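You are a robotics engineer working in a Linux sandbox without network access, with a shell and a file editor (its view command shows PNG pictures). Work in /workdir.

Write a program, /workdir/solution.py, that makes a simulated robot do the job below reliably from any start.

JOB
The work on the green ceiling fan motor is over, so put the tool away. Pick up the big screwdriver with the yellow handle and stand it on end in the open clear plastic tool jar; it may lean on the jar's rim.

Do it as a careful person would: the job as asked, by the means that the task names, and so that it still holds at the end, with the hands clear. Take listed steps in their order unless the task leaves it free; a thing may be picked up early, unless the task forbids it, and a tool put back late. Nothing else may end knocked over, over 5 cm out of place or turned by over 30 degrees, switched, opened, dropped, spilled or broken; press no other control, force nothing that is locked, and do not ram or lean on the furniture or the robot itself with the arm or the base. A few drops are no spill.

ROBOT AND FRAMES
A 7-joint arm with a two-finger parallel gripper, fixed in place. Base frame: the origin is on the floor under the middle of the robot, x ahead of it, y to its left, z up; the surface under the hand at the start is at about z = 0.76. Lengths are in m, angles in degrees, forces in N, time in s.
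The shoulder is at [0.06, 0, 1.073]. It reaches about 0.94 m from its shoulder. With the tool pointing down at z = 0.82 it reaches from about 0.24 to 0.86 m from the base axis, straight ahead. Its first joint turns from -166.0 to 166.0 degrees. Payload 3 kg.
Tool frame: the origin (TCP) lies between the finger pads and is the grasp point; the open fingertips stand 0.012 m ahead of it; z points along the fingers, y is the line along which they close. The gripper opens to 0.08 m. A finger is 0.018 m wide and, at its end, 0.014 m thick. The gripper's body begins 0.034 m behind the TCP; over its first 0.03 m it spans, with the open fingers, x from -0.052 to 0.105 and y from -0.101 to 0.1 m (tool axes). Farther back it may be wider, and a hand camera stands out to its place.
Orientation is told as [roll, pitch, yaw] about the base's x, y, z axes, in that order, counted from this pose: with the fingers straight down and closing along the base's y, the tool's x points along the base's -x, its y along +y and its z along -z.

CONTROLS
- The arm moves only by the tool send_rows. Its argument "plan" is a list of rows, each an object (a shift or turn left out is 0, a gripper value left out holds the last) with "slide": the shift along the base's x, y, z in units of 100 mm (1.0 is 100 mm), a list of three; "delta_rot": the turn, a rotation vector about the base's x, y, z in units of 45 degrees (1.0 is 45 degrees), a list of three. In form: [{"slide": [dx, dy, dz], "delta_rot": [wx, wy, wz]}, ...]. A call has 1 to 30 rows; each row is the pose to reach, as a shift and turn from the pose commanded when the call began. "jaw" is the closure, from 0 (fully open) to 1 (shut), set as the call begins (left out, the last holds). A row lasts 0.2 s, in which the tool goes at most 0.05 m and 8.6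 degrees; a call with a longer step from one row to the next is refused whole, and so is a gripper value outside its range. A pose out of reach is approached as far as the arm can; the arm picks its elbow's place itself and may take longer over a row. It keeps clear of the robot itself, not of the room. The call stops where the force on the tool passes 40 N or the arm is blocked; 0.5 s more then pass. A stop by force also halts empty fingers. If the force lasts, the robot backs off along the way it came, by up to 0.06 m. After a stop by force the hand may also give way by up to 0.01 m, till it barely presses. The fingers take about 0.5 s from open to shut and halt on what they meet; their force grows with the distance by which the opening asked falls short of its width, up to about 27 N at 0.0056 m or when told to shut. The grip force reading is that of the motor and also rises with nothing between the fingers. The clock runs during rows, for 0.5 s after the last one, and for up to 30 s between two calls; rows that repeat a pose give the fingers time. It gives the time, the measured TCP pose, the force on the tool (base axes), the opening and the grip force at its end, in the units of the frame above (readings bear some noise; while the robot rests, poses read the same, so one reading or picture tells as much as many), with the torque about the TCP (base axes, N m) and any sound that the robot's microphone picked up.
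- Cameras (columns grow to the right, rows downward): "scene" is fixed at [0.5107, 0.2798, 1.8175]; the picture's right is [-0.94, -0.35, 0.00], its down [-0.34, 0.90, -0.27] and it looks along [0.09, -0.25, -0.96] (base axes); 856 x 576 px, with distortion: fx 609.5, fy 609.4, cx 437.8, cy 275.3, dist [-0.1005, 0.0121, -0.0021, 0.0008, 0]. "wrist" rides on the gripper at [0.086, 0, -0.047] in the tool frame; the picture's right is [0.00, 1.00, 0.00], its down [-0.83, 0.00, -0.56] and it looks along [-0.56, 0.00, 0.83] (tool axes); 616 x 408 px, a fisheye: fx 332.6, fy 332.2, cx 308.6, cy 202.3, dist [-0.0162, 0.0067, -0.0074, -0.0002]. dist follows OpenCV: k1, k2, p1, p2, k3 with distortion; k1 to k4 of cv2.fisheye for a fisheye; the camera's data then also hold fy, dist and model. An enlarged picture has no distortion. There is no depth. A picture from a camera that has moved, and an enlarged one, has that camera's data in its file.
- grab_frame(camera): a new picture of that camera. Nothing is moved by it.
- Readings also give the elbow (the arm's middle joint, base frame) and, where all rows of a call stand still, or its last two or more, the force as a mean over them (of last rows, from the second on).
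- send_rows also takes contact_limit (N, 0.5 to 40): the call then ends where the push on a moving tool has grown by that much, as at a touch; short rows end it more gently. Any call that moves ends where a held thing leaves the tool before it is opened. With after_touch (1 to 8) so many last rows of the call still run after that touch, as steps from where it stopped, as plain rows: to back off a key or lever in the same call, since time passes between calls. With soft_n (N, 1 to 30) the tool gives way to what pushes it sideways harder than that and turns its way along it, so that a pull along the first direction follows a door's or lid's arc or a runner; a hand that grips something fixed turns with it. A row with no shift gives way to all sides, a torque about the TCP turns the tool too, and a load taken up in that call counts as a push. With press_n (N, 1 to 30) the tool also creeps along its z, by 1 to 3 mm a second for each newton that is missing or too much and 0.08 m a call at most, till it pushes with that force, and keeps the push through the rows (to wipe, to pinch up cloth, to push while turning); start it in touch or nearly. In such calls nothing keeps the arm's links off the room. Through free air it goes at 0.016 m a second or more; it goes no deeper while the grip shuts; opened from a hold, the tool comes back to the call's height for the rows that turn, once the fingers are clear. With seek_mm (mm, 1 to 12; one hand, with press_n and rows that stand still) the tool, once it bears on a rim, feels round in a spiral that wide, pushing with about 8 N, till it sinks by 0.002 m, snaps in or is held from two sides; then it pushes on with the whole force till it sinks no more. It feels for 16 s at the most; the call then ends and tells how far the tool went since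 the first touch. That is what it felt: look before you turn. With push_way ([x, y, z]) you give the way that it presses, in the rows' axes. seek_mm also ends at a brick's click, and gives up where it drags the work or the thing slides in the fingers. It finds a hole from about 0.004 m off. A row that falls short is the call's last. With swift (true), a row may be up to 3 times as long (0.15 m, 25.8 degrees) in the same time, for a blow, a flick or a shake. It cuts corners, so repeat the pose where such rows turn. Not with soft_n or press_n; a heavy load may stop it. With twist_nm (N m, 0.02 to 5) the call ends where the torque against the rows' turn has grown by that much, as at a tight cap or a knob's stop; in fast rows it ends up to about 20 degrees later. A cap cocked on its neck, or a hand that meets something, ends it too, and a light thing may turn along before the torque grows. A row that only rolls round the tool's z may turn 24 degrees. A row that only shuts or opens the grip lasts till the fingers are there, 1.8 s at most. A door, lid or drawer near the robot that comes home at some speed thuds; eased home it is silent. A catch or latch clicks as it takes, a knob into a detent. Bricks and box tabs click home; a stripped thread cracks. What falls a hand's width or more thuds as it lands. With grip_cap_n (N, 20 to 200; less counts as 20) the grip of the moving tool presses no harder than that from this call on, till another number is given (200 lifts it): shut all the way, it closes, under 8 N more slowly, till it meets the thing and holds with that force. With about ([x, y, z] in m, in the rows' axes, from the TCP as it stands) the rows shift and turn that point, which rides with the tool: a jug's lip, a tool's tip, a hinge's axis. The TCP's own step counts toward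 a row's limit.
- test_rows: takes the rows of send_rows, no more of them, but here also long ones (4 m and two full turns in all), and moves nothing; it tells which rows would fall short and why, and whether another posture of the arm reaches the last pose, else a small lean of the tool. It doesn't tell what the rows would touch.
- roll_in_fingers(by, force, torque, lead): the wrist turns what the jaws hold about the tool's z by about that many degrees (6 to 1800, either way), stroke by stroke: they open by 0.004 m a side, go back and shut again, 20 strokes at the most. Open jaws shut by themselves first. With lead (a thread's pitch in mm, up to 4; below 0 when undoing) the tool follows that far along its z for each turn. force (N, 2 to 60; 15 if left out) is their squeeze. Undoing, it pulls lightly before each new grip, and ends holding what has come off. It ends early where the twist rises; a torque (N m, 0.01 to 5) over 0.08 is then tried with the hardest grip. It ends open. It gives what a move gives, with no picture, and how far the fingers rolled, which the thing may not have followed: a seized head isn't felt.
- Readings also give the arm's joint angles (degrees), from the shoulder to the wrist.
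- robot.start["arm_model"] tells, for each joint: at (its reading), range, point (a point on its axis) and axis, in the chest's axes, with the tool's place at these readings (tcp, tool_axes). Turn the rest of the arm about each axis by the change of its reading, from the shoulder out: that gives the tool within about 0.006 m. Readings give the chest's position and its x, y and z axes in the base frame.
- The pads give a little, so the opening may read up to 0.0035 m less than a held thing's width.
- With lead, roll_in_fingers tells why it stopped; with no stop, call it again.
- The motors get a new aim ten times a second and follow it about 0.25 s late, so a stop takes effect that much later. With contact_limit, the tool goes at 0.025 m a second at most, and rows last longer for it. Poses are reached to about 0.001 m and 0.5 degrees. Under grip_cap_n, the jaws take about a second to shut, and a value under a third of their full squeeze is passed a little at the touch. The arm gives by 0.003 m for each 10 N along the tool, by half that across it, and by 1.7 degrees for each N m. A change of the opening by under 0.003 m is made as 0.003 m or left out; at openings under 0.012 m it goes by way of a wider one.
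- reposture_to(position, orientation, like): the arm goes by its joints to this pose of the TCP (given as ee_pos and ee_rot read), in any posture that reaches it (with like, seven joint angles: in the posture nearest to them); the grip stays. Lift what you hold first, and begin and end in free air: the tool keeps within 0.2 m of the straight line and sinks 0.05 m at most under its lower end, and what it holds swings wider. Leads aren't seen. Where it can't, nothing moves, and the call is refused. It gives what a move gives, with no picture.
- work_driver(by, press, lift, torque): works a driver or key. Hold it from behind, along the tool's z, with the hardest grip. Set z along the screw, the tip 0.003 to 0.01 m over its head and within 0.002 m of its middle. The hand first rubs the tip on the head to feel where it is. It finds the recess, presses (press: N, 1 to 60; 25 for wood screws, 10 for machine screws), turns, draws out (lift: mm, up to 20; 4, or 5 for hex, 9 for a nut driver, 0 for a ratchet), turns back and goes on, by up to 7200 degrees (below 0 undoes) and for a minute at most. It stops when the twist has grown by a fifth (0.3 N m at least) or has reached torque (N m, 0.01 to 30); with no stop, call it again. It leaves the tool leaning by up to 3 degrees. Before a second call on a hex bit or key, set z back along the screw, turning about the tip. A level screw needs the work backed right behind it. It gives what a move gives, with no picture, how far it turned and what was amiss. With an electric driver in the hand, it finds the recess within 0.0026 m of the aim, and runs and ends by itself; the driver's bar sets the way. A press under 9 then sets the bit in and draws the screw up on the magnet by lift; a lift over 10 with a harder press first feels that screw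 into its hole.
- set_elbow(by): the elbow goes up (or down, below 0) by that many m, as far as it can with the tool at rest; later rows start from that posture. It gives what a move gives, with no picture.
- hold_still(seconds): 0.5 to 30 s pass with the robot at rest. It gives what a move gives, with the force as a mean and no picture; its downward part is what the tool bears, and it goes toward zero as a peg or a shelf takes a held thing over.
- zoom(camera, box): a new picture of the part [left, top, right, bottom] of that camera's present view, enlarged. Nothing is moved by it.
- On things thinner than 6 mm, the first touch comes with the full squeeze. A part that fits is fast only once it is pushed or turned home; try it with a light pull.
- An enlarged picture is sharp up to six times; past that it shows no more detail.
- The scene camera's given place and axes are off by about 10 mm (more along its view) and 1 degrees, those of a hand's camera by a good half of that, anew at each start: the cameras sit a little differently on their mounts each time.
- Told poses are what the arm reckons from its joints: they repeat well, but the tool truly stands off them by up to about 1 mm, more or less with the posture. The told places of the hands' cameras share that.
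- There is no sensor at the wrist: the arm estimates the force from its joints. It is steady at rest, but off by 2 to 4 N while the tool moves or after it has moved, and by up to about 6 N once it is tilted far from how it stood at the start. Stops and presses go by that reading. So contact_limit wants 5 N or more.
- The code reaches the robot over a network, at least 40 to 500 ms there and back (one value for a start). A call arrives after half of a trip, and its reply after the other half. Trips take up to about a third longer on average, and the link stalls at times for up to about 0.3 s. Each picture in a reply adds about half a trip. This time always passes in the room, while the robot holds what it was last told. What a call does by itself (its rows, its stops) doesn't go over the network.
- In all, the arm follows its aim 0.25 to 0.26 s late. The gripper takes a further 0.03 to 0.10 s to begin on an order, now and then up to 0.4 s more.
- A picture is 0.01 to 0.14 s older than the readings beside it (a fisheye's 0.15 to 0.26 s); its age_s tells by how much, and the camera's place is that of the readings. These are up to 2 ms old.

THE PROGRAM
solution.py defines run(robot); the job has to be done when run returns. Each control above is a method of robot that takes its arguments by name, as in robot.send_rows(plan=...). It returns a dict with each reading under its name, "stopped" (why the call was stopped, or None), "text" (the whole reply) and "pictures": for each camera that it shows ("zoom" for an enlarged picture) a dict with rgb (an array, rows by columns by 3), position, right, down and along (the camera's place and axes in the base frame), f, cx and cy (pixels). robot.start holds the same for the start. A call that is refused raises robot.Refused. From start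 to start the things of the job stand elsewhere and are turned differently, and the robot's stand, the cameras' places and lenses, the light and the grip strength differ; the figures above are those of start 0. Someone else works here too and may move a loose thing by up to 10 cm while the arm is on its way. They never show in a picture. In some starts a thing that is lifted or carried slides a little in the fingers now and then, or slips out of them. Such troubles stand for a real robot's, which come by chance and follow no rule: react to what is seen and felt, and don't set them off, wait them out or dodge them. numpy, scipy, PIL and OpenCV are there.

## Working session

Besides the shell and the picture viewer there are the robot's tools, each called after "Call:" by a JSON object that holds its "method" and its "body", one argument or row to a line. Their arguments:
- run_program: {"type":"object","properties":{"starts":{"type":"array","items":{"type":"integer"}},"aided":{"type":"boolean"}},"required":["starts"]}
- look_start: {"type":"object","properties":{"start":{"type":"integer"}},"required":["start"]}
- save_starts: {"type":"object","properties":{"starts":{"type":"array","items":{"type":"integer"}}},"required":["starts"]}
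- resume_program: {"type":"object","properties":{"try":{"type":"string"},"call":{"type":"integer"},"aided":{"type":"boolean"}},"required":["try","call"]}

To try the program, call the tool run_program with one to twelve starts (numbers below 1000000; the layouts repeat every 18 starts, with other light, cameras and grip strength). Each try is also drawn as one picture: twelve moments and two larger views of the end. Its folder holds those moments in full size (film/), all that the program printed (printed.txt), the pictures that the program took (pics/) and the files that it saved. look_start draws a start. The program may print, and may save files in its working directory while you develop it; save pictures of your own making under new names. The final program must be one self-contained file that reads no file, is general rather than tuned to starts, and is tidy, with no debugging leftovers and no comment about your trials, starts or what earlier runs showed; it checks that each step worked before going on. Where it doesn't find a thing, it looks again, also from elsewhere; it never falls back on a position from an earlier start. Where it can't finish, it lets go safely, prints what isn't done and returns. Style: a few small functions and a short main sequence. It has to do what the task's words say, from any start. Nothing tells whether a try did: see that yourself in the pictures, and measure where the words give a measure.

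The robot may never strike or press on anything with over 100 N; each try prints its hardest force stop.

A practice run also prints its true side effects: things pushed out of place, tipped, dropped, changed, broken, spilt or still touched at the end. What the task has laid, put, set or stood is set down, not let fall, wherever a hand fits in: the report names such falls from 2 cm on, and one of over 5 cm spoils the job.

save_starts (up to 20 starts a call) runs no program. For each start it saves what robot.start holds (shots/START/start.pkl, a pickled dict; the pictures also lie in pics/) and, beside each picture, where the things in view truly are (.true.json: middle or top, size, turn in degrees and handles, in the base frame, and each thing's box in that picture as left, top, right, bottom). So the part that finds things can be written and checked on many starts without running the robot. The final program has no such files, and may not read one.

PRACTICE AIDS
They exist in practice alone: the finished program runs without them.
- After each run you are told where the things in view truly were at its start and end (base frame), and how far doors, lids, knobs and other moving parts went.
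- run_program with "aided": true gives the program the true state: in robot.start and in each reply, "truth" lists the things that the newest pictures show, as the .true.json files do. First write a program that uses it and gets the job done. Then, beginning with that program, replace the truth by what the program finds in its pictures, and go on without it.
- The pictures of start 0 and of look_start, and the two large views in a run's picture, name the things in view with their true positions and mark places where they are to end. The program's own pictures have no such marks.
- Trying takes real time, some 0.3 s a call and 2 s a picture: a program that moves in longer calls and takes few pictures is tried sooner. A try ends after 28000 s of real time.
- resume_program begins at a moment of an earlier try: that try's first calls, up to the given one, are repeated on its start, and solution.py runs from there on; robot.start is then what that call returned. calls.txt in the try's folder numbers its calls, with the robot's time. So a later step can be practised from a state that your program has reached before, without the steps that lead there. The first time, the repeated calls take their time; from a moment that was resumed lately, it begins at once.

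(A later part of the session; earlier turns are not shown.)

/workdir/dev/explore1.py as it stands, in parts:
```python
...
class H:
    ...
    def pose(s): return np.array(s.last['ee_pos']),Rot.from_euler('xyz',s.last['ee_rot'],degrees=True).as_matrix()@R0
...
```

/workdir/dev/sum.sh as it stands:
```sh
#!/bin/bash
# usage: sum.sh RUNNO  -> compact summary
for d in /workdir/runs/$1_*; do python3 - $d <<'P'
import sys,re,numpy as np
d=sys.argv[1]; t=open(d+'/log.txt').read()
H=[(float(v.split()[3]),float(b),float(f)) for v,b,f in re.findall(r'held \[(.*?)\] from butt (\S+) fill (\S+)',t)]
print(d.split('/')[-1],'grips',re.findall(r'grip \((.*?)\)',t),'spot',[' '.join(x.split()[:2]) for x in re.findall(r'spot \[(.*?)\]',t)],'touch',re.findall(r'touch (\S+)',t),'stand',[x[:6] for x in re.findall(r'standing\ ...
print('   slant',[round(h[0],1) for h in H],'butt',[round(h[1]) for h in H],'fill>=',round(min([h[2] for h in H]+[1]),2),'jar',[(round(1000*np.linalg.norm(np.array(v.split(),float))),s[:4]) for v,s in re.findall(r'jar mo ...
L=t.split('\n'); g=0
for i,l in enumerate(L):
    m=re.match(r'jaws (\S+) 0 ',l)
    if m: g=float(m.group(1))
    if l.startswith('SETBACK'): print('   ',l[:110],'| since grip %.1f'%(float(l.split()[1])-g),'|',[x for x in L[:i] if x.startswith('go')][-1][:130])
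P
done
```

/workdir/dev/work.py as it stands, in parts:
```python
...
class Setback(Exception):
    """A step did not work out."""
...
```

```bash
cd /workdir && sed -n 140,420p solution.py
```

```text
        """Bring the elbow back up if the arm has wound round its shoulder. Needs free air all round."""
        if abs(self.reading["joint angles"][2]) > 45:
            self.reading = self.robot.reposture_to(position=self.reading["ee_pos"], orientation=self.reading["ee_rot"],
                                                   like=ELBOW_UP)
            self.pose = self.measured()

    def jaws(self, width):
        self.reading = self.robot.send_rows(plan=[{}], jaw=1 - width / 0.08)

    def holds(self):
        return 0.002 < self.reading["width"] < 0.03 and self.reading["grasp_force"] > 5


# Cameras

def axes(pic):
    return np.array([pic["right"], pic["down"], pic["along"]], float)


def project(pic, points):
    x, y, z = np.moveaxis((points - pic["position"]) @ axes(pic).T, -1, 0)
    k = pic.get("dist")
    if pic.get("model") == "fisheye":
        r = np.hypot(x, y) + 1e-12
        t = np.arctan2(r, z)
        scale = t * np.polyval([*k[::-1], 1], t * t) / r
        u, v = x * scale, y * scale
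    else:
        u, v = x / np.maximum(z, 1e-6), y / np.maximum(z, 1e-6)
        if k is not None:
            r2 = u * u + v * v
            radial = np.polyval([k[4], k[1], k[0], 1], np.minimum(r2, 2))
            u, v = (u * radial + 2 * k[2] * u * v + k[3] * (r2 + 2 * u * u),
                    v * radial + 2 * k[3] * u * v + k[2] * (r2 + 2 * v * v))
    return np.stack([pic["cx"] + pic["f"] * u, pic["cy"] + pic.get("fy", pic["f"]) * v], -1)


def rays(pic, pixels):
    pixels = np.ascontiguousarray(pixels, float).reshape(-1, 1, 2)
    lens = np.array([[pic["f"], 0, pic["cx"]], [0, pic.get("fy", pic["f"]), pic["cy"]], [0, 0, 1]])
    model = cv2.fisheye if pic.get("model") == "fisheye" else cv2
    flat = model.undistortPoints(pixels, lens, np.array(pic.get("dist", np.zeros(4)), float))[:, 0]
    way = np.c_[flat, np.ones(len(flat))] @ axes(pic)
    return way / np.linalg.norm(way, axis=1, keepdims=True)


def on_level(pic, pixels, z):
    way = rays(pic, pixels)
    return pic["position"] + way * (z - pic["position"][2]) / way[:, 2:]


def plan_view(pic, centre, half, step, z):
    """The picture redrawn as a map of the level z, and the place of each of the map's cells."""
    ticks = np.arange(-half, half + step / 2, step)
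    x, y = np.meshgrid(centre[0] + ticks, centre[1] + ticks)
    points = np.dstack([x, y, np.full_like(x, z)])
    return cv2.remap(pic["rgb"], np.float32(project(pic, points)), None, cv2.INTER_LINEAR), points


def log_grey(rgb):
    return np.log(rgb.mean(axis=2, dtype=np.float32) + 10)


def blur(image, sigma):
    return cv2.GaussianBlur(np.float32(image), (0, 0), sigma)


def disc(width):
    return cv2.getStructuringElement(cv2.MORPH_ELLIPSE, (int(width) | 1,) * 2)


def ground_matches(one, other, step=0.002, reach=14):
    """Pairs of pixels that show the same patch of the table in both pictures."""
    centre = on_level(one, [one["cx"], one["cy"] - 60], TABLE)[0]
    (a, points), (b, _) = (plan_view(pic, centre, 0.36, step, TABLE) for pic in (one, other))
    seen = a.any(axis=2) & b.any(axis=2)
    a, b = (blur(log_grey(rgb), 1) - blur(log_grey(rgb), 5) for rgb in (a, b))
    peak = lambda low, top, high: (low - high) / (2 * (low - 2 * top + high) - 1e-9)
    pairs = []
    for row in range(2 * reach, len(a) - 2 * reach, 16):
        for col in range(2 * reach, len(a) - 2 * reach, 16):
            patch, window = (np.s_[row - n:row + n + 1, col - n:col + n + 1] for n in (reach, 2 * reach))
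            if seen[patch].all():
                match = cv2.matchTemplate(b[window], a[patch], cv2.TM_CCOEFF_NORMED)
                _, best, _, (x, y) = cv2.minMaxLoc(match)
                if best > 0.55 and 0 < x < 2 * reach and 0 < y < 2 * reach:
                    shift = [x - reach + peak(*match[y, x - 1:x + 2]), y - reach + peak(*match[y - 1:y + 2, x]), 0]
                    place = points[row, col]
                    pairs.append([project(one, place), project(other, place + step * np.array(shift))])
    return np.array(pairs)


class Eye:
    """The cameras. The hand camera's seat is corrected so that its views of the table agree."""

    def __init__(self, robot):
        self.robot = robot
        self.seat = np.zeros(6)
        self.views = [robot.start["pictures"]["wrist"]]
        self.matches = []
        self.between_fingers = project(self.views[0], np.array(robot.start["ee_pos"]))

    @staticmethod
    def reseated(pic, seat):
        right, down, along = Rotation.from_rotvec(seat[3:]).as_matrix() @ axes(pic)
        return {**pic, "position": pic["position"] + seat[:3] @ axes(pic), "right": right, "down": down, "along": along}

    def disagreement(self, seat):
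        gaps = [project(self.reseated(other, seat), on_level(self.reseated(one, seat), pairs[:, 0], TABLE))
                - pairs[:, 1] for one, other, pairs in self.matches]
        return np.concatenate([np.arcsinh(gap.ravel() / 0.5) for gap in gaps] + [seat / np.repeat([0.001, 0.003], 3)])

    def learn(self, pic):
        for view in self.views:
            pairs = ground_matches(self.reseated(pic, self.seat), self.reseated(view, self.seat))
            if len(pairs) >= 15:
                self.matches.append((pic, view, pairs))
        self.views.append(pic)
        self.seat = least_squares(self.disagreement, self.seat, x_scale=0.005).x

    def look(self, learn=False):
        pic = self.robot.grab_frame(camera="wrist")["pictures"]["wrist"]
        if learn and len(self.views) < 6:
            self.learn(pic)
        return self.reseated(pic, self.seat)

    def close_up(self, pixel, half):
        pixel = np.clip(pixel, half, np.array(self.views[0]["rgb"].shape[1::-1]) - half)
        box = [int(v) for v in (*(pixel - half), *(pixel + half))]
        return self.reseated(self.robot.zoom(camera="wrist", box=box)["pictures"]["zoom"], self.seat)

    def overview(self):
        return self.robot.grab_frame(camera="scene")["pictures"]["scene"]


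# Finding the screwdriver

def yellow(rgb):
    hsv = cv2.cvtColor(cv2.GaussianBlur(rgb, (0, 0), 0.6), cv2.COLOR_RGB2HSV)
    return cv2.morphologyEx(cv2.inRange(hsv, (12, 110, 40), (33, 255, 255)), cv2.MORPH_CLOSE, np.ones((3, 3), np.uint8))


def yellow_outlines(pic):
    mask = yellow(pic["rgb"])
    outlines = [c[:, 0] for c in cv2.findContours(mask, cv2.RETR_EXTERNAL, cv2.CHAIN_APPROX_NONE)[0]]
    inner = [c[((c > 1) & (c < np.array(mask.shape[::-1]) - 2)).all(axis=1)] for c in outlines]
    return [c[::1 + len(c) // 150].copy() for c in inner if len(c) > 40]


def outline_misfit(pic, sight, butt, axis):
    """By how many mm each line of sight passes outside a handle at this place."""
    offset = pic["position"] - butt
    slant = sight @ axis
    depth = (slant * (offset @ axis) - sight @ offset) / np.maximum(1 - slant ** 2, 1e-3)
    nearest = np.clip(offset @ axis + depth * slant, 0, PROFILE[0, -1])
    depth = nearest * slant - sight @ offset
    points = offset + (depth[:, None] + np.linspace(-0.04, 0.04, 81))[..., None] * sight[:, None]
    along = points @ axis
    across = np.linalg.norm(points - along[..., None] * axis, axis=2)
    beyond = np.maximum(-along, along - PROFILE[0, -1])
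    return 1000 * np.maximum(across - np.interp(along, *PROFILE), beyond).min(axis=1)


def shaft_contrast(pic, butt, yaw):
    """How clearly a thin bar runs on from the handle."""
    along, across = np.meshgrid(np.linspace(0.11, 0.21, 50), [-0.008, 0, 0.008])
    grey, best = log_grey(pic["rgb"]), 0
    for way in yaw + np.linspace(-3, 3, 13):
        points = butt + along[..., None] * heading(way) + across[..., None] * heading(way + 90) - 0.002 * UP
        left, middle, right = cv2.remap(grey, np.float32(project(pic, points)), None, cv2.INTER_LINEAR)
        best = max(best, np.median(middle - np.maximum(left, right)), np.median(np.minimum(left, right) - middle))
    return best


def lying_screwdriver(pic):
    """The butt's place and the heading from butt to tip, or None."""
    z, found = TABLE + HANDLE_RADIUS, []
    for outline in yellow_outlines(pic):
        sight = rays(pic, outline)
        if sight[:, 2].max() > -0.25:
            continue
        middle, sides, angle = cv2.minAreaRect(np.float32(1000 * on_level(pic, outline, z)[:, :2]))
        if not (80 < max(sides) < 140 and 15 < min(sides) < 45):
            continue
        misfit = lambda v: outline_misfit(pic, sight, at_height(v, z), heading(v[2])) - np.clip(v[3], -2, 2)
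        ways = []
        for yaw in angle + 90 * (sides[1] > sides[0]) + np.array([0, 180]):
            guess = [*(np.array(middle) / 1000 - 0.05 * heading(yaw)[:2]), yaw, 0.1]
            fit = least_squares(misfit, guess, loss="soft_l1", f_scale=0.7, x_scale="jac", max_nfev=40)
            error, butt = np.abs(fit.fun).mean(), at_height(fit.x, z)
            ways.append((error - 2 * shaft_contrast(pic, butt, fit.x[2]), error, butt, fit.x[2]))
        (doubt, error, butt, yaw), reverse = sorted(ways, key=lambda way: way[0])
        if doubt < min(1.6, reverse[0] - 0.2) and error < 2.5:
            found.append((doubt, butt, yaw))
    return min(found, key=lambda f: f[0])[1:] if found else None


def held_axis(slant):
    return np.array([-np.cos(np.radians(slant)), 0, np.sin(np.radians(slant))])


def handle_evidence(rgb):
    """From 1 where a pixel is as warm as the handle to -1 where it is grey; glints count little."""
    warmth = blur(np.log((rgb[..., 0] + 20.0) / (rgb[..., 2] + 20.0)), 1.5)
    evidence = np.clip((warmth - np.median(warmth[warmth <= max(0.3, warmth.min())]) - 0.18) / 0.1, -1, 1)
    return np.float32(evidence * np.where(rgb.min(axis=2) > 235, 0.2, 1))


def held_handle(pic, pose, last_slant):
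    """How the handle sits in the fingers: the butt's place in the tool frame and the slant, or None.

    Seen end on, the outline says little of the slant; the last known one then prevails.
    """
    evidence, turn = handle_evidence(pic["rgb"]), tool_axes(pose)
    rings = np.array([[along, *(r * heading(a)[:2])] for along, r in PROFILE.T for a in range(0, 360, 10)])

    def cover(v):
        points = v[:3] / 1000 + rings @ [held_axis(v[3]), [0, 1, 0], held_axis(v[3] + 90)]
        hull = cv2.convexHull(np.int32(16 * project(pic, pose[:3] + points @ turn.T).clip(-2000, 2000)))
        return cv2.fillConvexPoly(np.zeros_like(evidence), hull, 1, shift=4)

    def cost(v):
        return -np.vdot(cover(v), evidence) / (1 + ((v[3] - last_slant) / 60) ** 2)

    def fit(slant):
        guess = np.r_[-1000 * STANDING_GRIP[0] * held_axis(slant) + [0, 0, 3], slant]
        return minimize(cost, guess, method="Nelder-Mead",
                        options={"initial_simplex": guess + 3 * np.eye(5, 4), "xatol": 0.05, "fatol": 5})

    best = min(map(fit, (10, 17, 24, 38)), key=lambda f: f.fun)
    fits = -best.fun > 0.75 * cover(best.x).sum() and abs(best.x[1]) < 8
    return (best.x[:3] / 1000, best.x[3]) if fits else None


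# Finding the jar

def ring_kernel(r, radius):
    ring, inside, outside = (np.exp(-((r - k * radius) / 0.002) ** 2) for k in (1, 0.7, 1.25))
    return ring / ring.sum() - 0.5 * inside / inside.sum() - 0.5 * outside / outside.sum()


def find_mouth(pic, centre, half, step):
    """The best place for the jar's bright, colourless neck ring, and how well it shows there."""
    ridges = 0
    for z in (RIM - 0.014, RIM - 0.007, RIM):
        rgb, points = plan_view(pic, centre, half + 0.07, step, z)
        bright = cv2.morphologyEx(blur(log_grey(rgb), 0.8), cv2.MORPH_TOPHAT, disc(0.026 / step))
        ridges = ridges + np.minimum(bright / 0.5, 1) / 3
    r = np.hypot(*np.mgrid[-0.07:0.0701:step, -0.07:0.0701:step])
    score = np.max([cv2.filter2D(ridges, -1, ring_kernel(r, RIM_RADIUS + d)) for d in (-0.002, 0, 0.002)], axis=0)
    coloured = np.ptp(rgb, axis=2) > 0.3 * rgb.max(axis=2)
    score -= 0.5 * cv2.filter2D(np.float32(coloured), -1, (r < 0.06) / (r < 0.06).sum())
    score[np.abs(points - at_height(centre, RIM)).max(axis=2) > half] = -1
    best = np.unravel_index(score.argmax(), score.shape)
    return points[best], score[best]


def free_spot(pic, jar, step=0.0005):
    """The emptiest place on the jar's floor, from the jar's middle."""
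    rgb, points = plan_view(pic, jar, 0.07, step, JAR_FLOOR + 0.004)
    offsets = points - at_height(jar, JAR_FLOOR + 0.004)
    radius = np.linalg.norm(offsets, axis=2)
    floor = radius < RIM_RADIUS - 0.002
    shades = blur(np.log(rgb + 10.0), 1)
    edges = np.linalg.norm(np.gradient(shades, axis=(0, 1)), axis=0).max(axis=2)
    tint = shades - shades.mean(axis=2, keepdims=True)
    odd = np.linalg.norm(tint - np.median(tint[floor], axis=0), axis=2)
    marks = np.clip(np.maximum(edges / np.median(edges[floor]) / 2, odd / 0.04) - 1, 0, 1) * floor
    things = cv2.morphologyEx(np.minimum(2 * blur(marks, 1.5), 1), cv2.MORPH_CLOSE, disc(0.01 / step))
    clutter = np.where(radius < 0.038, blur(things, 0.007 / step), np.inf)
    return offsets[np.unravel_index(clutter.argmin(), clutter.shape)]


def stands_in_jar(pic, jar, step=0.001):
    """Whether the handle shows over the rim, as wide as it must look at that height."""
    rgb, _ = plan_view(pic, jar, 0.085, step, RIM + 0.03)
    radius = step * cv2.distanceTransform(np.pad(yellow(rgb), 1), cv2.DIST_L2, 5).max()
    return radius > 0.85 * HANDLE_RADIUS


# Poses
```

```bash
cd /workdir && sed -n 420,741p solution.py
```

```text
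# Poses

def open_place(jar):
    """The open part of the table before the jar, where the hand and the screwdriver turn freely."""
    return SHOULDER + 0.57 * heading(bearing(jar) + 27)


def approach(jar):
    """The azimuth that faces the jar from its left, the side on which the wrist lets the hand lie level."""
    return 360 + bearing(jar) - 64


def facing(jar, distance, z, dip):
    return np.r_[at_height(jar, z) - distance * heading(approach(jar)), approach(jar), 0, dip]


def lookout(jar, dip):
    return np.r_[at_height(open_place(jar), TABLE + 0.42) - 0.06 * heading(bearing(jar)), approach(jar), 0, dip]


def lies_handy(butt, yaw, jar):
    """Whether the screwdriver lies on the open place with its butt toward the jar's side."""
    askew = nearest_turn(yaw + 180 - approach(jar), 0)
    return apart(butt + LENGTH / 2 * heading(yaw), open_place(jar)) < 0.05 and abs(askew) < 20


def grip_pose(butt, yaw, grip):
    from_butt, slant, roll = grip
    dip = (slant + 90) % 180
    point = butt + from_butt * heading(yaw) + (0.001 + 0.00013 * abs(dip - 90) + 0.0005 * abs(roll)) * UP
    return np.r_[point, nearest_turn(yaw + 180 * (slant < 90), bearing(point) + 225), roll, dip]


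def above(pose):
    return np.r_[at_height(pose, TRAVEL_HEIGHT), pose[3:5], min(pose[5], 88)]


def clear_of_jar(pose, jar):
    """Whether the body of the hand, pointing down, passes beside the jar with its lower and its upper part."""
    middles = pose[:3] + np.array([[0.025, 0, -0.04], [0.015, 0, -0.17]]) @ tool_axes(pose).T
    ahead, aside = (abs((jar - middles) @ heading(pose[3] + a)) for a in (0, 90))
    return np.hypot(np.maximum(ahead - 0.095, 0), np.maximum(aside - 0.1, 0)).min() > RIM_RADIUS + 0.016


def ends(held, turn):
    """The butt and the tip, from the TCP in the base's axes, with the hand turned so."""
    butt, slant = held
    return np.array([butt, butt + LENGTH * held_axis(slant)]) @ tool_axes(np.r_[0, 0, 0, turn]).T


def passes_jar(held, pose, jar):
    points = pose[:3] + np.linspace(*ends(held, pose[3:]), 12)
    return clear_of_jar(pose, jar) and min(apart(point, jar) for point in points) > RIM_RADIUS + 0.025


def hovering_pose(held, place, turn, gap):
    """The pose that holds the screwdriver's middle over a place, a gap above the table."""
    butt, tip = ends(held, turn)
    return np.r_[at_height(place - (butt + tip) / 2, TABLE + gap - min(butt[2] - HANDLE_RADIUS, tip[2])), turn]


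def standing_pose(held, jar, tip, over):
    """The pose that puts the tip at a point, with the screwdriver leaning to pass through another."""
    azimuth = approach(jar)
    back = (over - tip) / np.linalg.norm(over - tip)
    roll = -np.degrees(np.arctan2(back @ heading(azimuth + 90), back[2]))
    turn = [azimuth, roll, held[1] + np.degrees(np.arcsin(back @ heading(azimuth)))]
    return np.r_[tip - ends(held, turn)[1], turn]


# Looking

def look_around(arm):
    """Yields where the arm stands, then at each of several places high over the table."""
    yield
    for way in (bearing(arm.pose), 30, 0, 55, -30):
        arm.move(np.r_[SHOULDER + 0.48 * heading(way) + (TABLE + 0.5) * UP, 300 + way, 0, 60])
        yield


def spot_jar(arm, eye):
    for _ in look_around(arm):
        for look in (eye.overview, eye.look):
            jar, score = find_mouth(look(), SHOULDER + 0.7 * heading(0), 0.5, step=0.002)
            if score > 0.38:
                return jar
    raise Impasse("the jar was not found")


def see_jar(pic, jar):
    jar, score = find_mouth(pic, jar, 0.13, step=0.001)
    if score < 0.3:
        raise Setback("the jar is not where it was seen")
    return jar


def face_jar(arm, eye):
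    """Bring the camera before the jar; returns its mouth's middle and whether the screwdriver is in it."""
    jar = spot_jar(arm, eye)
    arm.move(lookout(jar, 60), facing(jar, 0.2, RIM + 0.18, 40))
    pic = eye.look(learn=True)
    jar = see_jar(pic, jar)
    return jar, stands_in_jar(pic, jar)


def look_into_jar(arm, eye, jar):
    """Returns the mouth's middle as seen from straight above, and a free spot on the floor."""
    arm.move(facing(jar, 0.09, RIM + 0.1, 40))
    arm.move(facing(jar, 0.045, RIM + 0.1, 40), contact_limit=8)
    pic = eye.look(learn=True)
    seen = see_jar(pic, jar)
    if apart(seen, jar) > 0.025:
        raise Setback("the jar has been moved")
    spot = free_spot(eye.close_up(project(pic, at_height(seen, JAR_FLOOR)), 70), seen)
    arm.move(facing(seen, 0.2, RIM + 0.16, 40), lookout(seen, 85))
    return seen, spot


def check_jar(pic, expected):
    """The jar may be hidden, but it must not show clearly at another place."""
    seen, score = find_mouth(pic, expected, 0.13, step=0.001)
    if score > CLEARLY_SEEN and apart(seen, expected) > 0.015:
        raise Setback("the jar has been moved")


# Handling the screwdriver

def find_screwdriver(arm, eye):
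    for _ in look_around(arm):
        lying = lying_screwdriver(eye.look()) or lying_screwdriver(eye.overview())
        if lying:
            return lying
    raise Impasse("the screwdriver was not found")


def choose_grip(arm, lying, jar, tried):
    """The standing grip if the screwdriver lies handy, else an untried one away from the things by the jar."""
    tries = lambda grip: sum(apart(grip_pose(*lying, grip), place) < 0.012 for place in tried)
    crowding = lambda grip: max(CROWDED - apart(grip_pose(*lying, grip), jar), 0)
    shifting = [grip for grip in HANDLE_GRIPS + SHAFT_GRIPS if tries(grip) < 2]
    shifting.sort(key=lambda grip: (tries(grip), round(crowding(grip), 2), abs(grip[2])))
    for grip in [STANDING_GRIP] if lies_handy(*lying, jar) else shifting:
        pose = grip_pose(*lying, grip)
        within_wrist_range = 55 < pose[3] - bearing(pose) < 378
        if within_wrist_range and clear_of_jar(pose, jar) and arm.reaches(above(pose), pose):
            return grip
    raise Impasse("the screwdriver is out of reach")


def home_in(arm, eye, aim, grip, jar):
    """Go toward a grip pose in two stages, correcting it from new pictures; None if they disagree."""
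    guard = {"contact_limit": 12} if apart(aim, open_place(jar)) > 0.15 else {}
    for high, slack in ((True, 0.025), (False, 0.01)):
        arm.move(above(aim) if high else shifted(aim, 0.08 * UP), **guard)
        lying = lying_screwdriver(eye.look(learn=high))
        if not lying:
            return None
        before, aim = aim, grip_pose(*lying, grip)
        if apart(aim, before) > slack or abs(aim[3] - before[3]) > 8:
            return None
    return aim


def grasp(arm, aim, grip):
    """Lower the fingers beside the screwdriver, as far as they go, and shut them; whether they have it alone."""
    from_butt, slant, _ = grip
    width = 2 * (HANDLE_RADIUS if from_butt < PROFILE[0, -1] else SHAFT_RADIUS)
    arm.jaws(width + 0.02)
    arm.move(shifted(aim, 0.05 * UP))
    if arm.go(aim, step=0.005, contact_limit=8):
        arm.move(shifted(arm.pose, 0.001 * UP))
    if arm.pose[2] > aim[2] + 0.013:
        return False
    arm.jaws(0)
    below = (TABLE + HANDLE_RADIUS - arm.pose[2]) * UP @ tool_axes(arm.pose)
    arm.held = below - from_butt * held_axis(slant), slant
    if arm.holds() and -0.006 < arm.reading["width"] - width < 0.002:
        return True
    arm.jaws(max(width, arm.reading["width"]) + 0.01)
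    return False


def check_hold(arm, eye):
    """Measure how the screwdriver sits in the fingers now; it must still be fit for standing up."""
    held = arm.holds() and held_handle(eye.close_up(eye.between_fingers, 80), arm.measured(), arm.held[1])
    if not held:
        raise Setback("the handle is not between the fingers")
    arm.held = butt, slant = held
    if not (0.011 < -butt @ held_axis(slant) < 0.038 and 7 < slant < 32):
        raise Setback("the screwdriver has slid in the fingers")
    return held


def carry(arm, jar, azimuth):
    """Take the screwdriver to the open place and turn it there, keeping it low."""
    start, goal = arm.pose[3:], np.array([azimuth, 0, arm.pose[5]])
    butt, tip = ends(arm.held, goal)
    place = open_place(jar) - LENGTH / 2 * heading(approach(jar)) + (butt - tip) / 2
    hover = lambda turn, gap=CARRY_GAP: hovering_pose(arm.held, place, turn, gap)
    start = start + [np.clip(azimuth - start[0], -25, 25), 0, 0]
    free = all(passes_jar(arm.held, pose, jar) for pose in np.linspace(arm.pose, hover(start), 12)[1:])
    z = max(arm.pose[2], hover(arm.pose[3:], CARRY_GAP if free else RIM + 0.025 - TABLE)[2])
    across = [np.r_[pose[:2], z, pose[3:]] for pose in (arm.pose, hover(start))]
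    count = int(np.linalg.norm(goal - start) / 24) + 2
    arm.move(*across, *map(hover, np.linspace(start, goal, count)), step=0.025)


def swing(arm, azimuth, dip, gap):
    """Raise or lower the screwdriver about its tip, so that it never hangs by one end over a drop."""
    start, goal = arm.pose[3:], np.array([azimuth, 0, dip])
    pivot = arm.pose[:3] + ends(arm.held, start)[1]
    turns = np.linspace(start, goal, int(np.linalg.norm(goal - start) / 6) + 2)
    places = [pivot + np.subtract(*ends(arm.held, turn)) / 2 for turn in turns]
    arm.move(*(hovering_pose(arm.held, place, turn, gap) for place, turn in zip(places, turns)))


def set_down(arm):
    """Lower the screwdriver until it rests, and let go."""
    arm.go(np.r_[at_height(arm.pose, TABLE + HANDLE_RADIUS), arm.pose[3:]], contact_limit=6)
    arm.jaws(0.05)


def lay_handy(arm, jar):
    slant = arm.held[1]
    azimuth = approach(jar) - 180 * (slant > 90)
    carry(arm, jar, azimuth)
    swing(arm, azimuth, min((slant + 90) % 180, 110), CARRY_GAP)
    set_down(arm)


def pick_up(arm, eye, jar, tried):
    """End with the standing grip; the places at which it reaches for the screwdriver are added to tried."""
    for _ in range(8):
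        lying = find_screwdriver(arm, eye)
        grip = choose_grip(arm, lying, jar, tried)
        tried.append(grip_pose(*lying, grip))
        aim = home_in(arm, eye, tried[-1], grip, jar)
        if aim is not None and grasp(arm, aim, grip):
            if grip == STANDING_GRIP:
                check_hold(arm, eye)
                return
            lay_handy(arm, jar)
            tried.clear()
        arm.rise()
        arm.jaws(0.08)
    raise Setback("there is no fit grip on the screwdriver")


def hold_over_jar(arm, jar, spot):
    """Bring the tip over the mouth. It rises late, and until there it leans away from the other tools."""
    back = at_height(open_place(jar) - jar, 0) / apart(open_place(jar), jar)
    poses = []
    for distance, z, lean in ((0.3, TABLE + CARRY_GAP, 0.27), (0.08, RIM + 0.025, 0.27), (0, RIM + 0.025, 0)):
        tip = at_height(jar + 0.3 * spot + distance * back, z)
        poses.append(standing_pose(arm.held, jar, tip, tip + UP - lean * heading(approach(jar))))
    arm.move(*poses, step=0.025)


def stand_in_jar(arm, eye, jar, spot):
    """Lower the tip onto the spot, lean the handle toward the far side of the rim, and let go."""
    floor = at_height(jar + spot, JAR_FLOOR)
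    for tip, over in ((jar + 0.5 * spot - 0.07 * UP, jar + 0.15 * UP), (floor + 0.03 * UP, jar - 0.2 * spot)):
        arm.move(standing_pose(check_hold(arm, eye), jar, tip, over), contact_limit=7)
    check_jar(eye.look(), jar)
    rest = standing_pose(check_hold(arm, eye), jar, floor, jar - 0.4 * spot)
    arm.move(shifted(rest, 0.013 * UP), contact_limit=7)
    arm.go(shifted(rest, -0.01 * UP), step=0.001, contact_limit=5)
    for width in (0.03, 0.042, 0.056, 0.08):
        arm.jaws(width)


def put_away(arm, eye, jar, tried):
    jar, spot = look_into_jar(arm, eye, jar)
    in_overview, score = find_mouth(eye.overview(), jar, 0.13, step=0.001)
    pick_up(arm, eye, jar, tried)
    swing(arm, approach(jar), arm.held[1] + 15, gap=0.003)
    check_hold(arm, eye)
    if score > CLEARLY_SEEN:
        check_jar(eye.overview(), in_overview)
    hold_over_jar(arm, jar, spot)
    stand_in_jar(arm, eye, jar, spot)


def free_hand(arm, jar):
    """Bring the hand back into the open, empty; a screwdriver still in it is laid on the table."""
    if arm.holds() and arm.pose[2] > TABLE + 0.03:
        lay_handy(arm, jar)
    elif arm.pose[5] < 60 and apart(arm.pose, jar) < 0.12:
        arm.move(shifted(arm.pose, 0.02 * UP - 0.08 * heading(arm.pose[3])), step=0.01)
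    elif arm.pose[2] < TABLE + 0.1:
        arm.jaws(0.05)
    arm.rise()
    arm.jaws(0.08)
    arm.move(lookout(jar, 60))
    arm.unwind()


def run(robot):
    arm, eye = Arm(robot), Eye(robot)
    jar, tried, placed, impasses = None, [], False, 0
    for attempt in range(ATTEMPTS + 1):
        try:
            if jar is not None:
                free_hand(arm, jar)
            jar, in_jar = face_jar(arm, eye)
            if in_jar:
                print("The screwdriver stands in the jar." if placed else
                      "Not surely done: the screwdriver fell into the jar and may hang on its rim.")
                return
            placed = False
            if attempt < ATTEMPTS:
                put_away(arm, eye, jar, tried)
                placed = True
        except (Setback, robot.Refused) as why:
            print("Setback:", why)
            impasses += isinstance(why, Impasse)
            if impasses == 3:
                break
    if arm.holds():
        set_down(arm)
        arm.go(shifted(arm.pose, 0.15 * UP))
    print("Not done: the screwdriver does not stand in the jar.")
```

```bash
cd /workdir && grep -E "^(go|jaws|grip|held|SETB|lying)" runs/029_start131/log.txt | awk '/SETBACK/{f=1} f' | cut -c1-235 | head -20; echo; grep -E "^(go|jaws|grip|held|SETB|lying)" runs/028_start131/log.txt | awk '/SETBACK 355.8/{f=1} f' | cut -c1-235 | head -9; cat runs/028_start131/printed.txt | head -8; ls runs/028_start131
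```

```text
SETBACK 404.9 a move was cut short (out of reach)
go 406.9 [  0.5324   0.3229   0.9889 301.1465   0.      43.5998] [-0.0006 -0.0007 -0.0001 -0.0744  0.0692  0.2001] w 0.0224 F [1.1, -0.6, -2.2] q [163.2, -66.4, -89.9, 108.6, -93.3, 121.9, -36.7] None
go 410.2 [  0.5934   0.222    0.7795 301.1465   0.     105.1507] [ 0.0003 -0.0003  0.      0.3535  0.      0.3493] w 0.0224 F [-2.6, 1.3, -2.6] q [131.6, -84.6, -105.9, 111.3, -76.0, 65.9, -64.5] None
go 411.5 [  0.5934   0.222    0.7724 301.1465   0.     105.1507] [ 0.0002 -0.0001  0.003   0.3535  0.      0.2493] w 0.0224 F [-0.8, -0.1, -1.7] q [131.8, -84.7, -106.3, 111.1, -76.3, 65.6, -64.5] stopped in row 2: the force on the too
jaws 412.7 0.05 0.0505 0.1 [-0.7, 0.2, -1.7] None
go 415.1 [  0.5936   0.2219   1.01   301.5      0.     105.4   ] [-0.0002  0.0001  0.      0.      0.      0.    ] w 0.0505 F [-0.5, -0.2, -2.1] q [127.9, -72.9, -83.7, 110.0, -58.1, 83.0, -63.6] None
jaws 416.3 0.08 0.0801 0.1 [-0.5, 0.2, -2.1] None
go 418.6 [  0.4829   0.2979   1.18   301.1465   0.      60.    ] [-0.0001  0.0003  0.0006  0.0032  0.0868  0.2   ] w 0.0801 F [1.9, -1.2, -0.6] q [140.9, -38.2, -72.5, 106.0, -58.6, 107.8, -49.9] None
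go 425.6 [  0.6958   0.2407   1.12   301.4038   0.      40.    ] [-0.0004 -0.0006 -0.001   0.0962  0.     -0.    ] w 0.0801 F [1.4, -1.3, 0.4] q [33.7, 22.2, -1.0, 89.1, -51.3, 77.4, -72.7] None
go 428.8 [  0.7652   0.1469   1.04   301.3181   0.      40.    ] [-0.0002 -0.0002  0.      0.1585  0.0643 -0.    ] w 0.0801 F [0.8, 0.1, -0.5] q [25.6, 29.4, -4.9, 89.9, -54.3, 63.4, -73.0] None
go 431.5 [  0.7886   0.1084   1.04   301.3181   0.      40.    ] [-0.0008 -0.0001 -0.0003  0.1585  0.0643 -0.    ] w 0.0801 F [-0.2, 0.0, -0.9] q [22.5, 30.9, -6.0, 88.0, -54.3, 60.4, -75.7] None
go 436.9 [  0.4828   0.298    1.18   301.1533   0.      85.    ] [-0.0002 -0.0003  0.0002  0.138  -0.0996 -0.    ] w 0.0801 F [-0.5, 0.7, -1.5] q [30.5, -8.0, 6.1, 111.5, -4.2, 77.0, -83.8] None
lying? 1.0234 0.63747835 [  0.5953   0.2023 120.8932  -2.7739]
lying? 1.3372 0.008654118 [  0.5439   0.2882 300.9536  -2.7892]
grip (0.027, 16, 0) [  0.5814   0.2255   0.7755 300.8932   0.     106.    ]
go 440.3 [  0.5814   0.2255   1.01   300.8932   0.      88.    ] [-0.0004 -0.0001 -0.0004  0.1068  0.      0.    ] w 0.0801 F [-0.3, 1.0, -0.9] q [23.8, 7.0, 0.1, 119.3, -2.5, 53.5, -95.6] None
lying? 0.7103 0.57111526 [  0.6055   0.2001 121.3     -0.3598]
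lying? 1.2854 0 [  0.5534   0.286  301.1598  -0.4624]
go 442.8 [  0.5915   0.2231   0.8555 301.3      0.     106.    ] [-0.0006 -0.0002  0.0005 -0.0277  0.0961  0.1   ] w 0.0801 F [-0.6, 1.1, -0.1] q [16.3, 24.8, 3.6, 118.7, 21.6, 41.9, -118.5] None
lying? 0.379 0.7333734 [  0.6062   0.1991 121.3871  -0.5868]

SETBACK 355.8 a move was cut short (out of reach)
go 357.7 [  0.5319   0.3242   0.9898 301.0779   0.      43.5998] [-0.0004 -0.001   0.      0.1386  0.2076  0.1998] w 0.0224 F [1.1, 0.0, -2.5] q [163.5, -70.2, -87.6, 108.5, -96.4, 125.2, -36.9] None
go 361.1 [  0.5937   0.2216   0.7795 301.0779   0.     105.7081] [ 0.0005 -0.0007  0.0001 -0.1779  0.      0.2919] w 0.0224 F [-1.2, 0.2, -1.0] q [131.7, -83.4, -106.6, 111.3, -74.6, 64.5, -64.6] None
go 362.5 [  0.5937   0.2216   0.7724 301.0779   0.     105.7081] [ 0.0003 -0.0008  0.0031 -0.0504 -0.0961  0.292 ] w 0.0224 F [0.7, 0.8, -0.5] q [131.9, -83.6, -107.0, 111.1, -74.9, 64.3, -64.7] stopped in row 2: the force on the tool 
jaws 363.7 0.05 0.0505 0.1
go 366.0 [  0.594    0.2208   1.01   301.0276  -0.0961 106.    ] [ 0.      0.0003  0.0004 -0.0002 -0.     -0.1   ] w 0.0505 F [-1.5, -0.3, -1.7] q [127.5, -71.7, -84.4, 110.1, -56.6, 81.7, -63.9] None
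jaws 367.2 0.08 0.0801 0.0
go 369.7 [  0.4832   0.2974   1.18   301.0779   0.      60.    ] [ 0.0005 -0.0001  0.     -0.1779  0.      0.1   ] w 0.0801 F [-0.5, 0.1, -2.6] q [140.0, -36.5, -73.0, 106.2, -57.4, 106.5, -50.5] None
go 372.9 [  0.6958   0.2407   1.12   301.4038   0.      40.    ] [ 0.0001 -0.0004 -0.0002 -0.1513  0.1294  0.2998] w 0.0801 F [0.6, -1.3, -2.3] q [163.6, -44.3, -106.8, 86.4, -86.8, 104.3, -64.4] None
DROP t 1.23 d 0.152 h 0.21 -> (array([-0.35,  0.37]), 313)
DROP t 0.60 d 0.296 h 0.13 -> (array([-0.39,  0.12]), 19)
DROP t 1.53 d 0.125 h 0.20 -> (array([-0.23,  0.34]), 294)
DROP t 1.39 d 0.137 h 0.20 -> (array([-0.37,  0.29]), 320)
Setback: a move was cut short (out of reach)
Setback: a move was cut short (out of reach)
Setback: a move was cut short (out of reach)
Setback: a move was cut short (out of reach)
calls.txt
film
film.png
log.txt
pics
printed.txt
solution.py
```

```bash
cd /workdir && python3 - <<'P'
s=open('dev/work.py').read()
hook='''
_check=check_hold; _n=[0,0]; _pick=pick_up
def pick_up(*a):
    _pick(*a); _n[0]+=1; _n[1]=0
def check_hold(arm, eye):
    held=_check(arm,eye); _n[1]+=1
    if arm.pose[5]<60 and _n[0]==_n[1] and _n[0]<=4: raise Setback("test abort at stage %d"%_n[1])
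    return held
'''
open('solution.py','w').write(s+hook)
P
```

```text
(no output)
```

Call:
{"method": "run_program", "body": {
  "starts": [155,157,161,165]
}}

```text
start 155: the program ran to its end; ended at 314 s after 200 calls; force stops 0; side effects: none; picture: runs/034_start155/film.png
truly, at the start (base frame, m): yellow screwdriver middle [0.546, 0.373, 0.772], turned -174.0 degrees; plastic jar middle [0.815, 0.067, 0.85], turned -90.0 degrees
truly, at the end (base frame, m): yellow screwdriver middle [0.822, 0.062, 0.875], turned 66.0 degrees; plastic jar middle [0.816, 0.067, 0.85], turned -90.0 degrees; small screwdriver middle [0.792, 0.248, 0.765], turned 64.0 degrees; green screwdriver middle [0.825, 0.069, 0.814], turned 103.0 degrees; centre punch middle [0.81, 0.065, 0.802], turned 104.0 degrees; big spanner middle [0.796, 0.147, 0.766], turned -177.0 degrees; cover screw middle [0.892, 0.308, 0.801], turned -90.0 degrees; small spanner middle [0.831, 0.185, 0.762], turned 138.0 degrees; blue pliers middle [0.671, 0.072, 0.766], turned -159.0 degrees; brown wire middle [0.885, 0.416, 0.828]; blue pliers handle middle [0.686, 0.06, 0.766], turned to 0.0 degrees (shut 0.0, open 32.0); old bearing middle [0.782, 0.075, 0.769], turned -90.0 degrees; cover screw middle [0.821, 0.437, 0.801], turned -90.0 degrees; yellow wire middle [0.893, 0.417, 0.828]; ring spanner middle [0.884, 0.191, 0.767], turned -62.0 degrees; wire connector middle [0.785, 0.045, 0.772], turned -90.0 degrees
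truly, parts that move: blue pliers handle turns from 0 (shut) to 32 (open) degrees: 0 at the start, 0 to 0 on the way, 0 at the end; green motor shaft turns from 0 (shut) to 360 (open) degrees: -0 at the start, -0 to -0 on the way, -0 at the end; red pliers handle turns from 0 (shut) to 32 (open) degrees: -0 at the start, -0 to -0 on the way, -0 at the end
Setback: test abort at stage 1
Setback: test abort at stage 2
Setback: test abort at stage 3
Setback: test abort at stage 4
The screwdriver stands in the jar.

start 157: the program ran to its end; ended at 390 s after 198 calls; force stops 1, the hardest at 40 N; side effects: none; picture: runs/034_start157/film.png
truly, at the start (base frame, m): yellow screwdriver middle [0.629, 0.231, 0.772], turned -64.0 degrees; plastic jar middle [0.815, 0.017, 0.85], turned -90.0 degrees; blue stool middle [0.946, -0.197, 0.985], turned -75.0 degrees
truly, at the end (base frame, m): yellow screwdriver middle [0.821, 0.013, 0.875], turned 75.0 degrees; plastic jar middle [0.816, 0.017, 0.85], turned -90.0 degrees; small screwdriver middle [0.792, 0.198, 0.765], turned 64.0 degrees; cover screw middle [0.892, 0.258, 0.801], turned -90.0 degrees; yellow wire middle [0.893, 0.367, 0.828]; green screwdriver middle [0.825, 0.019, 0.814], turned 103.0 degrees; big spanner middle [0.796, 0.097, 0.766], turned -177.0 degrees; small spanner middle [0.831, 0.135, 0.762], turned 138.0 degrees; centre punch middle [0.81, 0.015, 0.802], turned 104.0 degrees; green motor shaft middle [0.893, 0.342, 0.794], turned to -0.0 degrees (shut 0.0, open 360.0); green fan motor middle [0.893, 0.342, 0.79], turned -90.0 degrees; ring spanner middle [0.884, 0.141, 0.767], turned -62.0 degrees; terminal block middle [0.882, 0.41, 0.821], turned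 154.0 degrees; hex screw middle [0.897, 0.232, 0.764], turned 145.0 degrees; cream wire middle [0.935, 0.386, 0.832]; blue pliers middle [0.671, 0.022, 0.766], turned -159.0 degrees
truly, parts that move: green motor shaft turns from 0 (shut) to 360 (open) degrees: -0 at the start, -0 to -0 on the way, -0 at the end; blue pliers handle turns from 0 (shut) to 32 (open) degrees: 0 at the start, 0 to 0 on the way, 0 at the end; red pliers handle turns from 0 (shut) to 32 (open) degrees: -0 at the start, -0 to -0 on the way, -0 at the end
Setback: test abort at stage 1
Setback: test abort at stage 2
Setback: test abort at stage 3
Setback: test abort at stage 4
The screwdriver stands in the jar.

start 161: the program ran to its end; ended at 590 s after 328 calls; force stops 0; side effects: none; picture: runs/034_start161/film.png
truly, at the start (base frame, m): yellow screwdriver middle [0.561, 0.427, 0.772], turned 157.0 degrees; plastic jar middle [0.865, 0.067, 0.85], turned -90.0 degrees
truly, at the end (base frame, m): yellow screwdriver middle [0.872, 0.061, 0.876], turned 65.0 degrees; plastic jar middle [0.866, 0.067, 0.85], turned -90.0 degrees; small screwdriver middle [0.83, 0.244, 0.765], turned 55.0 degrees; cover screw middle [0.942, 0.308, 0.801], turned -90.0 degrees; green screwdriver middle [0.875, 0.069, 0.814], turned 103.0 degrees; big spanner middle [0.846, 0.147, 0.766], turned -177.0 degrees; centre punch middle [0.86, 0.065, 0.802], turned 104.0 degrees; yellow wire middle [0.943, 0.417, 0.828]; small spanner middle [0.881, 0.185, 0.762], turned 138.0 degrees; ring spanner middle [0.934, 0.191, 0.767], turned -62.0 degrees; blue pliers middle [0.721, 0.072, 0.766], turned -159.0 degrees; green motor shaft middle [0.943, 0.392, 0.794], turned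 to 0.0 degrees (shut 0.0, open 360.0); old bearing middle [0.832, 0.075, 0.769], turned -90.0 degrees; green fan motor middle [0.943, 0.392, 0.79], turned -90.0 degrees; hex screw middle [0.947, 0.282, 0.764], turned 145.0 degrees; blue pliers handle middle [0.736, 0.06, 0.766], turned to 0.0 degrees (shut 0.0, open 32.0)
truly, parts that move: green motor shaft turns from 0 (shut) to 360 (open) degrees: -0 at the start, -0 to -0 on the way, 0 at the end; blue pliers handle turns from 0 (shut) to 32 (open) degrees: 0 at the start, 0 to 0 on the way, 0 at the end; red pliers handle turns from 0 (shut) to 32 (open) degrees: -0 at the start, -0 to -0 on the way, -0 at the end
Setback: a move was cut short (stopped in row 9: the held thing left the tool; the commanded pose is now the measured one)
Setback: a move was cut short (stopped in row 5: the held thing left the tool; the commanded pose is now the measured one)
Setback: a move was cut short (stopped in row 5: the held thing left the tool; the commanded pose is now the measured one)
Setback: a move was cut short (stopped in row 13: the held thing left the tool; the commanded pose is now the measured one)
Setback: test abort at stage 4
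Setback: a move was cut short (stopped in row 20: the held thing left the tool; the commanded pose is now the measured one)
Setback: a move was cut short (stopped in row 9: the held thing left the tool; the commanded pose is now the measured one)
Setback: a move was cut short (stopped in row 12: the held thing left the tool; the commanded pose is now the measured one)
Setback: a move was cut short (stopped in row 9: the held thing left the tool; the commanded pose is now the measured one)
The screwdriver stands in the jar.

start 165: the program ran to its end; ended at 363 s after 209 calls; force stops 0; side effects: none; picture: runs/034_start165/film.png
truly, at the start (base frame, m): yellow screwdriver middle [0.697, 0.404, 0.772], turned -65.0 degrees; plastic jar middle [0.865, 0.067, 0.85], turned -90.0 degrees
truly, at the end (base frame, m): yellow screwdriver middle [0.872, 0.063, 0.875], turned 75.0 degrees; plastic jar middle [0.866, 0.067, 0.85], turned -90.0 degrees; small screwdriver middle [0.842, 0.248, 0.765], turned 64.0 degrees; cover screw middle [0.942, 0.308, 0.801], turned -90.0 degrees; green screwdriver middle [0.875, 0.069, 0.814], turned 103.0 degrees; big spanner middle [0.846, 0.147, 0.766], turned -177.0 degrees; centre punch middle [0.86, 0.065, 0.802], turned 104.0 degrees; small spanner middle [0.881, 0.185, 0.762], turned 138.0 degrees; cover screw middle [0.871, 0.437, 0.801], turned -90.0 degrees; ring spanner middle [0.934, 0.191, 0.767], turned -62.0 degrees; green motor shaft middle [0.943, 0.392, 0.794], turned to -0.0 degrees (shut 0.0, open 360.0); green fan motor middle [0.943, 0.392, 0.79], turned -90.0 degrees; hex screw middle [0.947, 0.282, 0.764], turned 145.0 degrees; old bearing middle [0.832, 0.075, 0.769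], turned -90.0 degrees; blue pliers middle [0.721, 0.072, 0.766], turned -159.0 degrees; terminal block middle [0.932, 0.46, 0.821], turned 154.0 degrees
truly, parts that move: green motor shaft turns from 0 (shut) to 360 (open) degrees: -0 at the start, -0 to -0 on the way, -0 at the end; blue pliers handle turns from 0 (shut) to 32 (open) degrees: 0 at the start, 0 to 0 on the way, 0 at the end; red pliers handle turns from 0 (shut) to 32 (open) degrees: -0 at the start, -0 to -0 on the way, -0 at the end
Setback: test abort at stage 1
Setback: test abort at stage 2
Setback: test abort at stage 3
Setback: test abort at stage 4
The screwdriver stands in the jar.
```

```bash
cd /workdir && grep -E "^(go|jaws|SETB|unw)" runs/034_start157/log.txt > /tmp/l.txt; grep -n -E "stopped" /tmp/l.txt | sed -E 's/q \[[^]]*\]//' | cut -c1-330; echo; bash dev/sum.sh 034 | grep -A10 161 | cut -c1-260
```

```text
17:jaws 55.0 0.05 0.0495 0.0 [-0.2, 0.6, -0.5] stopped in row 1: the force on the tool passed its limit at 40 N (the readings are from after the stop); the commanded pose is now the measured one
30:go 86.9 [  0.6048   0.1888   0.7724 297.6713   0.     105.545 ] [-0.0002 -0.0001  0.0029  0.302   0.0964 -0.0449] w 0.0228 F [0.6, 1.4, 0.0]  stopped in row 3: the force on the tool changed by as much as was asked; the commanded pose now lies on the row's line, as far along as the tool got
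52:go 155.6 [  0.6051   0.1881   0.7724 297.5194   0.     105.7932] [ 0.0006  0.0002  0.003  -0.0742  0.1923  0.1069] w 0.0228 F [-1.6, 1.6, -0.2]  stopped in row 3: the force on the tool changed by as much as was asked; the commanded pose now lies on the row's line, as far along as the tool got
74:go 226.3 [  0.6046   0.1885   0.7724 297.5194   0.     105.7349] [-0.0007  0.0005  0.0029 -0.0465  0.0963 -0.0349] w 0.0228 F [-0.3, 1.4, 0.1]  stopped in row 3: the force on the tool changed by as much as was asked; the commanded pose now lies on the row's line, as far along as the tool got
97:go 305.2 [  0.6049   0.1874   0.7724 297.5194   0.     105.8706] [ 0.0003 -0.0001  0.0025  0.1532  0.0962  0.0294] w 0.0228 F [-0.6, 3.0, -0.3]  stopped in row 3: the force on the tool changed by as much as was asked; the commanded pose now lies on the row's line, as far along as the tool got
117:go 372.4 [  0.8019  -0.0018   0.9633 297.2882  14.0971  24.6063] [-0.0002 -0.0003  0.0116 -0.1713  0.2557  0.2818] w 0.0228 F [2.4, 2.0, -1.5]  stopped in row 15: the force on the tool changed by as much as was asked; the commanded pose now lies on the row's line, as far along as the tool got

034_start161 grips ['0.068, 0, 0', '0.027, 16, 0', '0.027, 16, 0', '0.027, 16, 0', '0.068, 0, 0', '0.027, 16, 0', '0.068, 0, 0', '0.027, 16, 0', '0.13, 180, 0', '0.068, 0, 0', '0.027, 16, 0', '0.068, -20, 0', '0.027, 16, 0'] spot ['0.021 0.0315', '0.02 0.032',
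   slant [16.3, 16.0, 15.8, 15.8, 15.6, 15.7, 15.5, 15.6, 16.1, 15.8, 15.8, 17.6, 15.6, 15.4, 15.3, 15.3, 15.3] butt [27, 26, 25, 26, 25, 25, 25, 26, 26, 25, 25, 23, 26, 25, 25, 26, 26] fill>= 0.96 jar [(0, '0.62'), (97, '0.22'), (0, '0.62'), (0, '0.62'), (0, 
    SETBACK 36.2 a move was cut short (stopped in row 9: the held thing left the tool; the commanded pose is now t | since grip 2.4 | go 36.2 [  0.5728   0.2527   0.8084 300.7045   0.      90.    ] [ 0.0075  0.006   0.0001 10.8955  0.      0.    ] w 0.0 F [0.4
    SETBACK 75.9 a move was cut short (stopped in row 5: the held thing left the tool; the commanded pose is now t | since grip 2.6 | go 75.9 [  0.4719   0.3527   0.9751 300.6278   0.      31.3194] [ 0.1103 -0.0995 -0.1245 12.7928  0.1989 52.7806] w 0.0 F [0.2
    SETBACK 114.2 a move was cut short (stopped in row 5: the held thing left the tool; the commanded pose is now  | since grip 2.5 | go 114.2 [  0.4598   0.3423   0.9762 300.6987   0.      31.0332] [ 0.1142 -0.1012 -0.1315 13.4254  0.299  54.3667] w 0.0 F [-0
    SETBACK 153.0 a move was cut short (stopped in row 13: the held thing left the tool; the commanded pose is now | since grip 3.9 | go 153.0 [  0.4598   0.3454   0.9768 300.6278   0.      30.8022] [ 0.0199 -0.0289 -0.0113  2.1755  0.2608  9.8971] w 0.0 F [-0
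    SETBACK 233.9 test abort at stage 4 | since grip 22.4 | go 233.9 [  0.8475   0.0479   1.0051 300.6278  15.4     23.2883] [ 0.0003 -0.0002  0.0003  0.0837  0.0893 -0.1565] w 0.0225 F [-0.
    SETBACK 239.9 a move was cut short (stopped in row 20: the held thing left the tool; the commanded pose is now | since grip 28.4 | go 239.9 [  0.5298   0.3248   1.1758 300.8187  15.4     23.2883] [ 0.082  -0.072  -0.0001  0.151   0.2997 -0.1713] w 0.0 F [0
    SETBACK 327.5 a move was cut short (stopped in row 9: the held thing left the tool; the commanded pose is now  | since grip 8.2 | go 327.5 [  0.8689   0.0801   1.1846 300.6278  -0.      15.8262] [ -0.2255   0.1945  -0.1352  -0.0279   0.0159 -15.1264] w 0.0
    SETBACK 382.0 a move was cut short (stopped in row 12: the held thing left the tool; the commanded pose is now | since grip 3.2 | go 382.0 [  0.5391   0.3042   0.8084 141.4191   0.      90.    ] [-0.0009 -0.0082 -0.0001 61.9812 -0.2     0.1   ] w 0.0 F [-0
    SETBACK 454.6 a move was cut short (stopped in row 9: the held thing left the tool; the commanded pose is now  | since grip 8.1 | go 454.6 [  0.8679   0.0812   1.1868 300.6278  -0.      17.6089] [ -0.2248   0.1934  -0.1349  -0.127   -0.0349 -15.1092] w 0.0
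```

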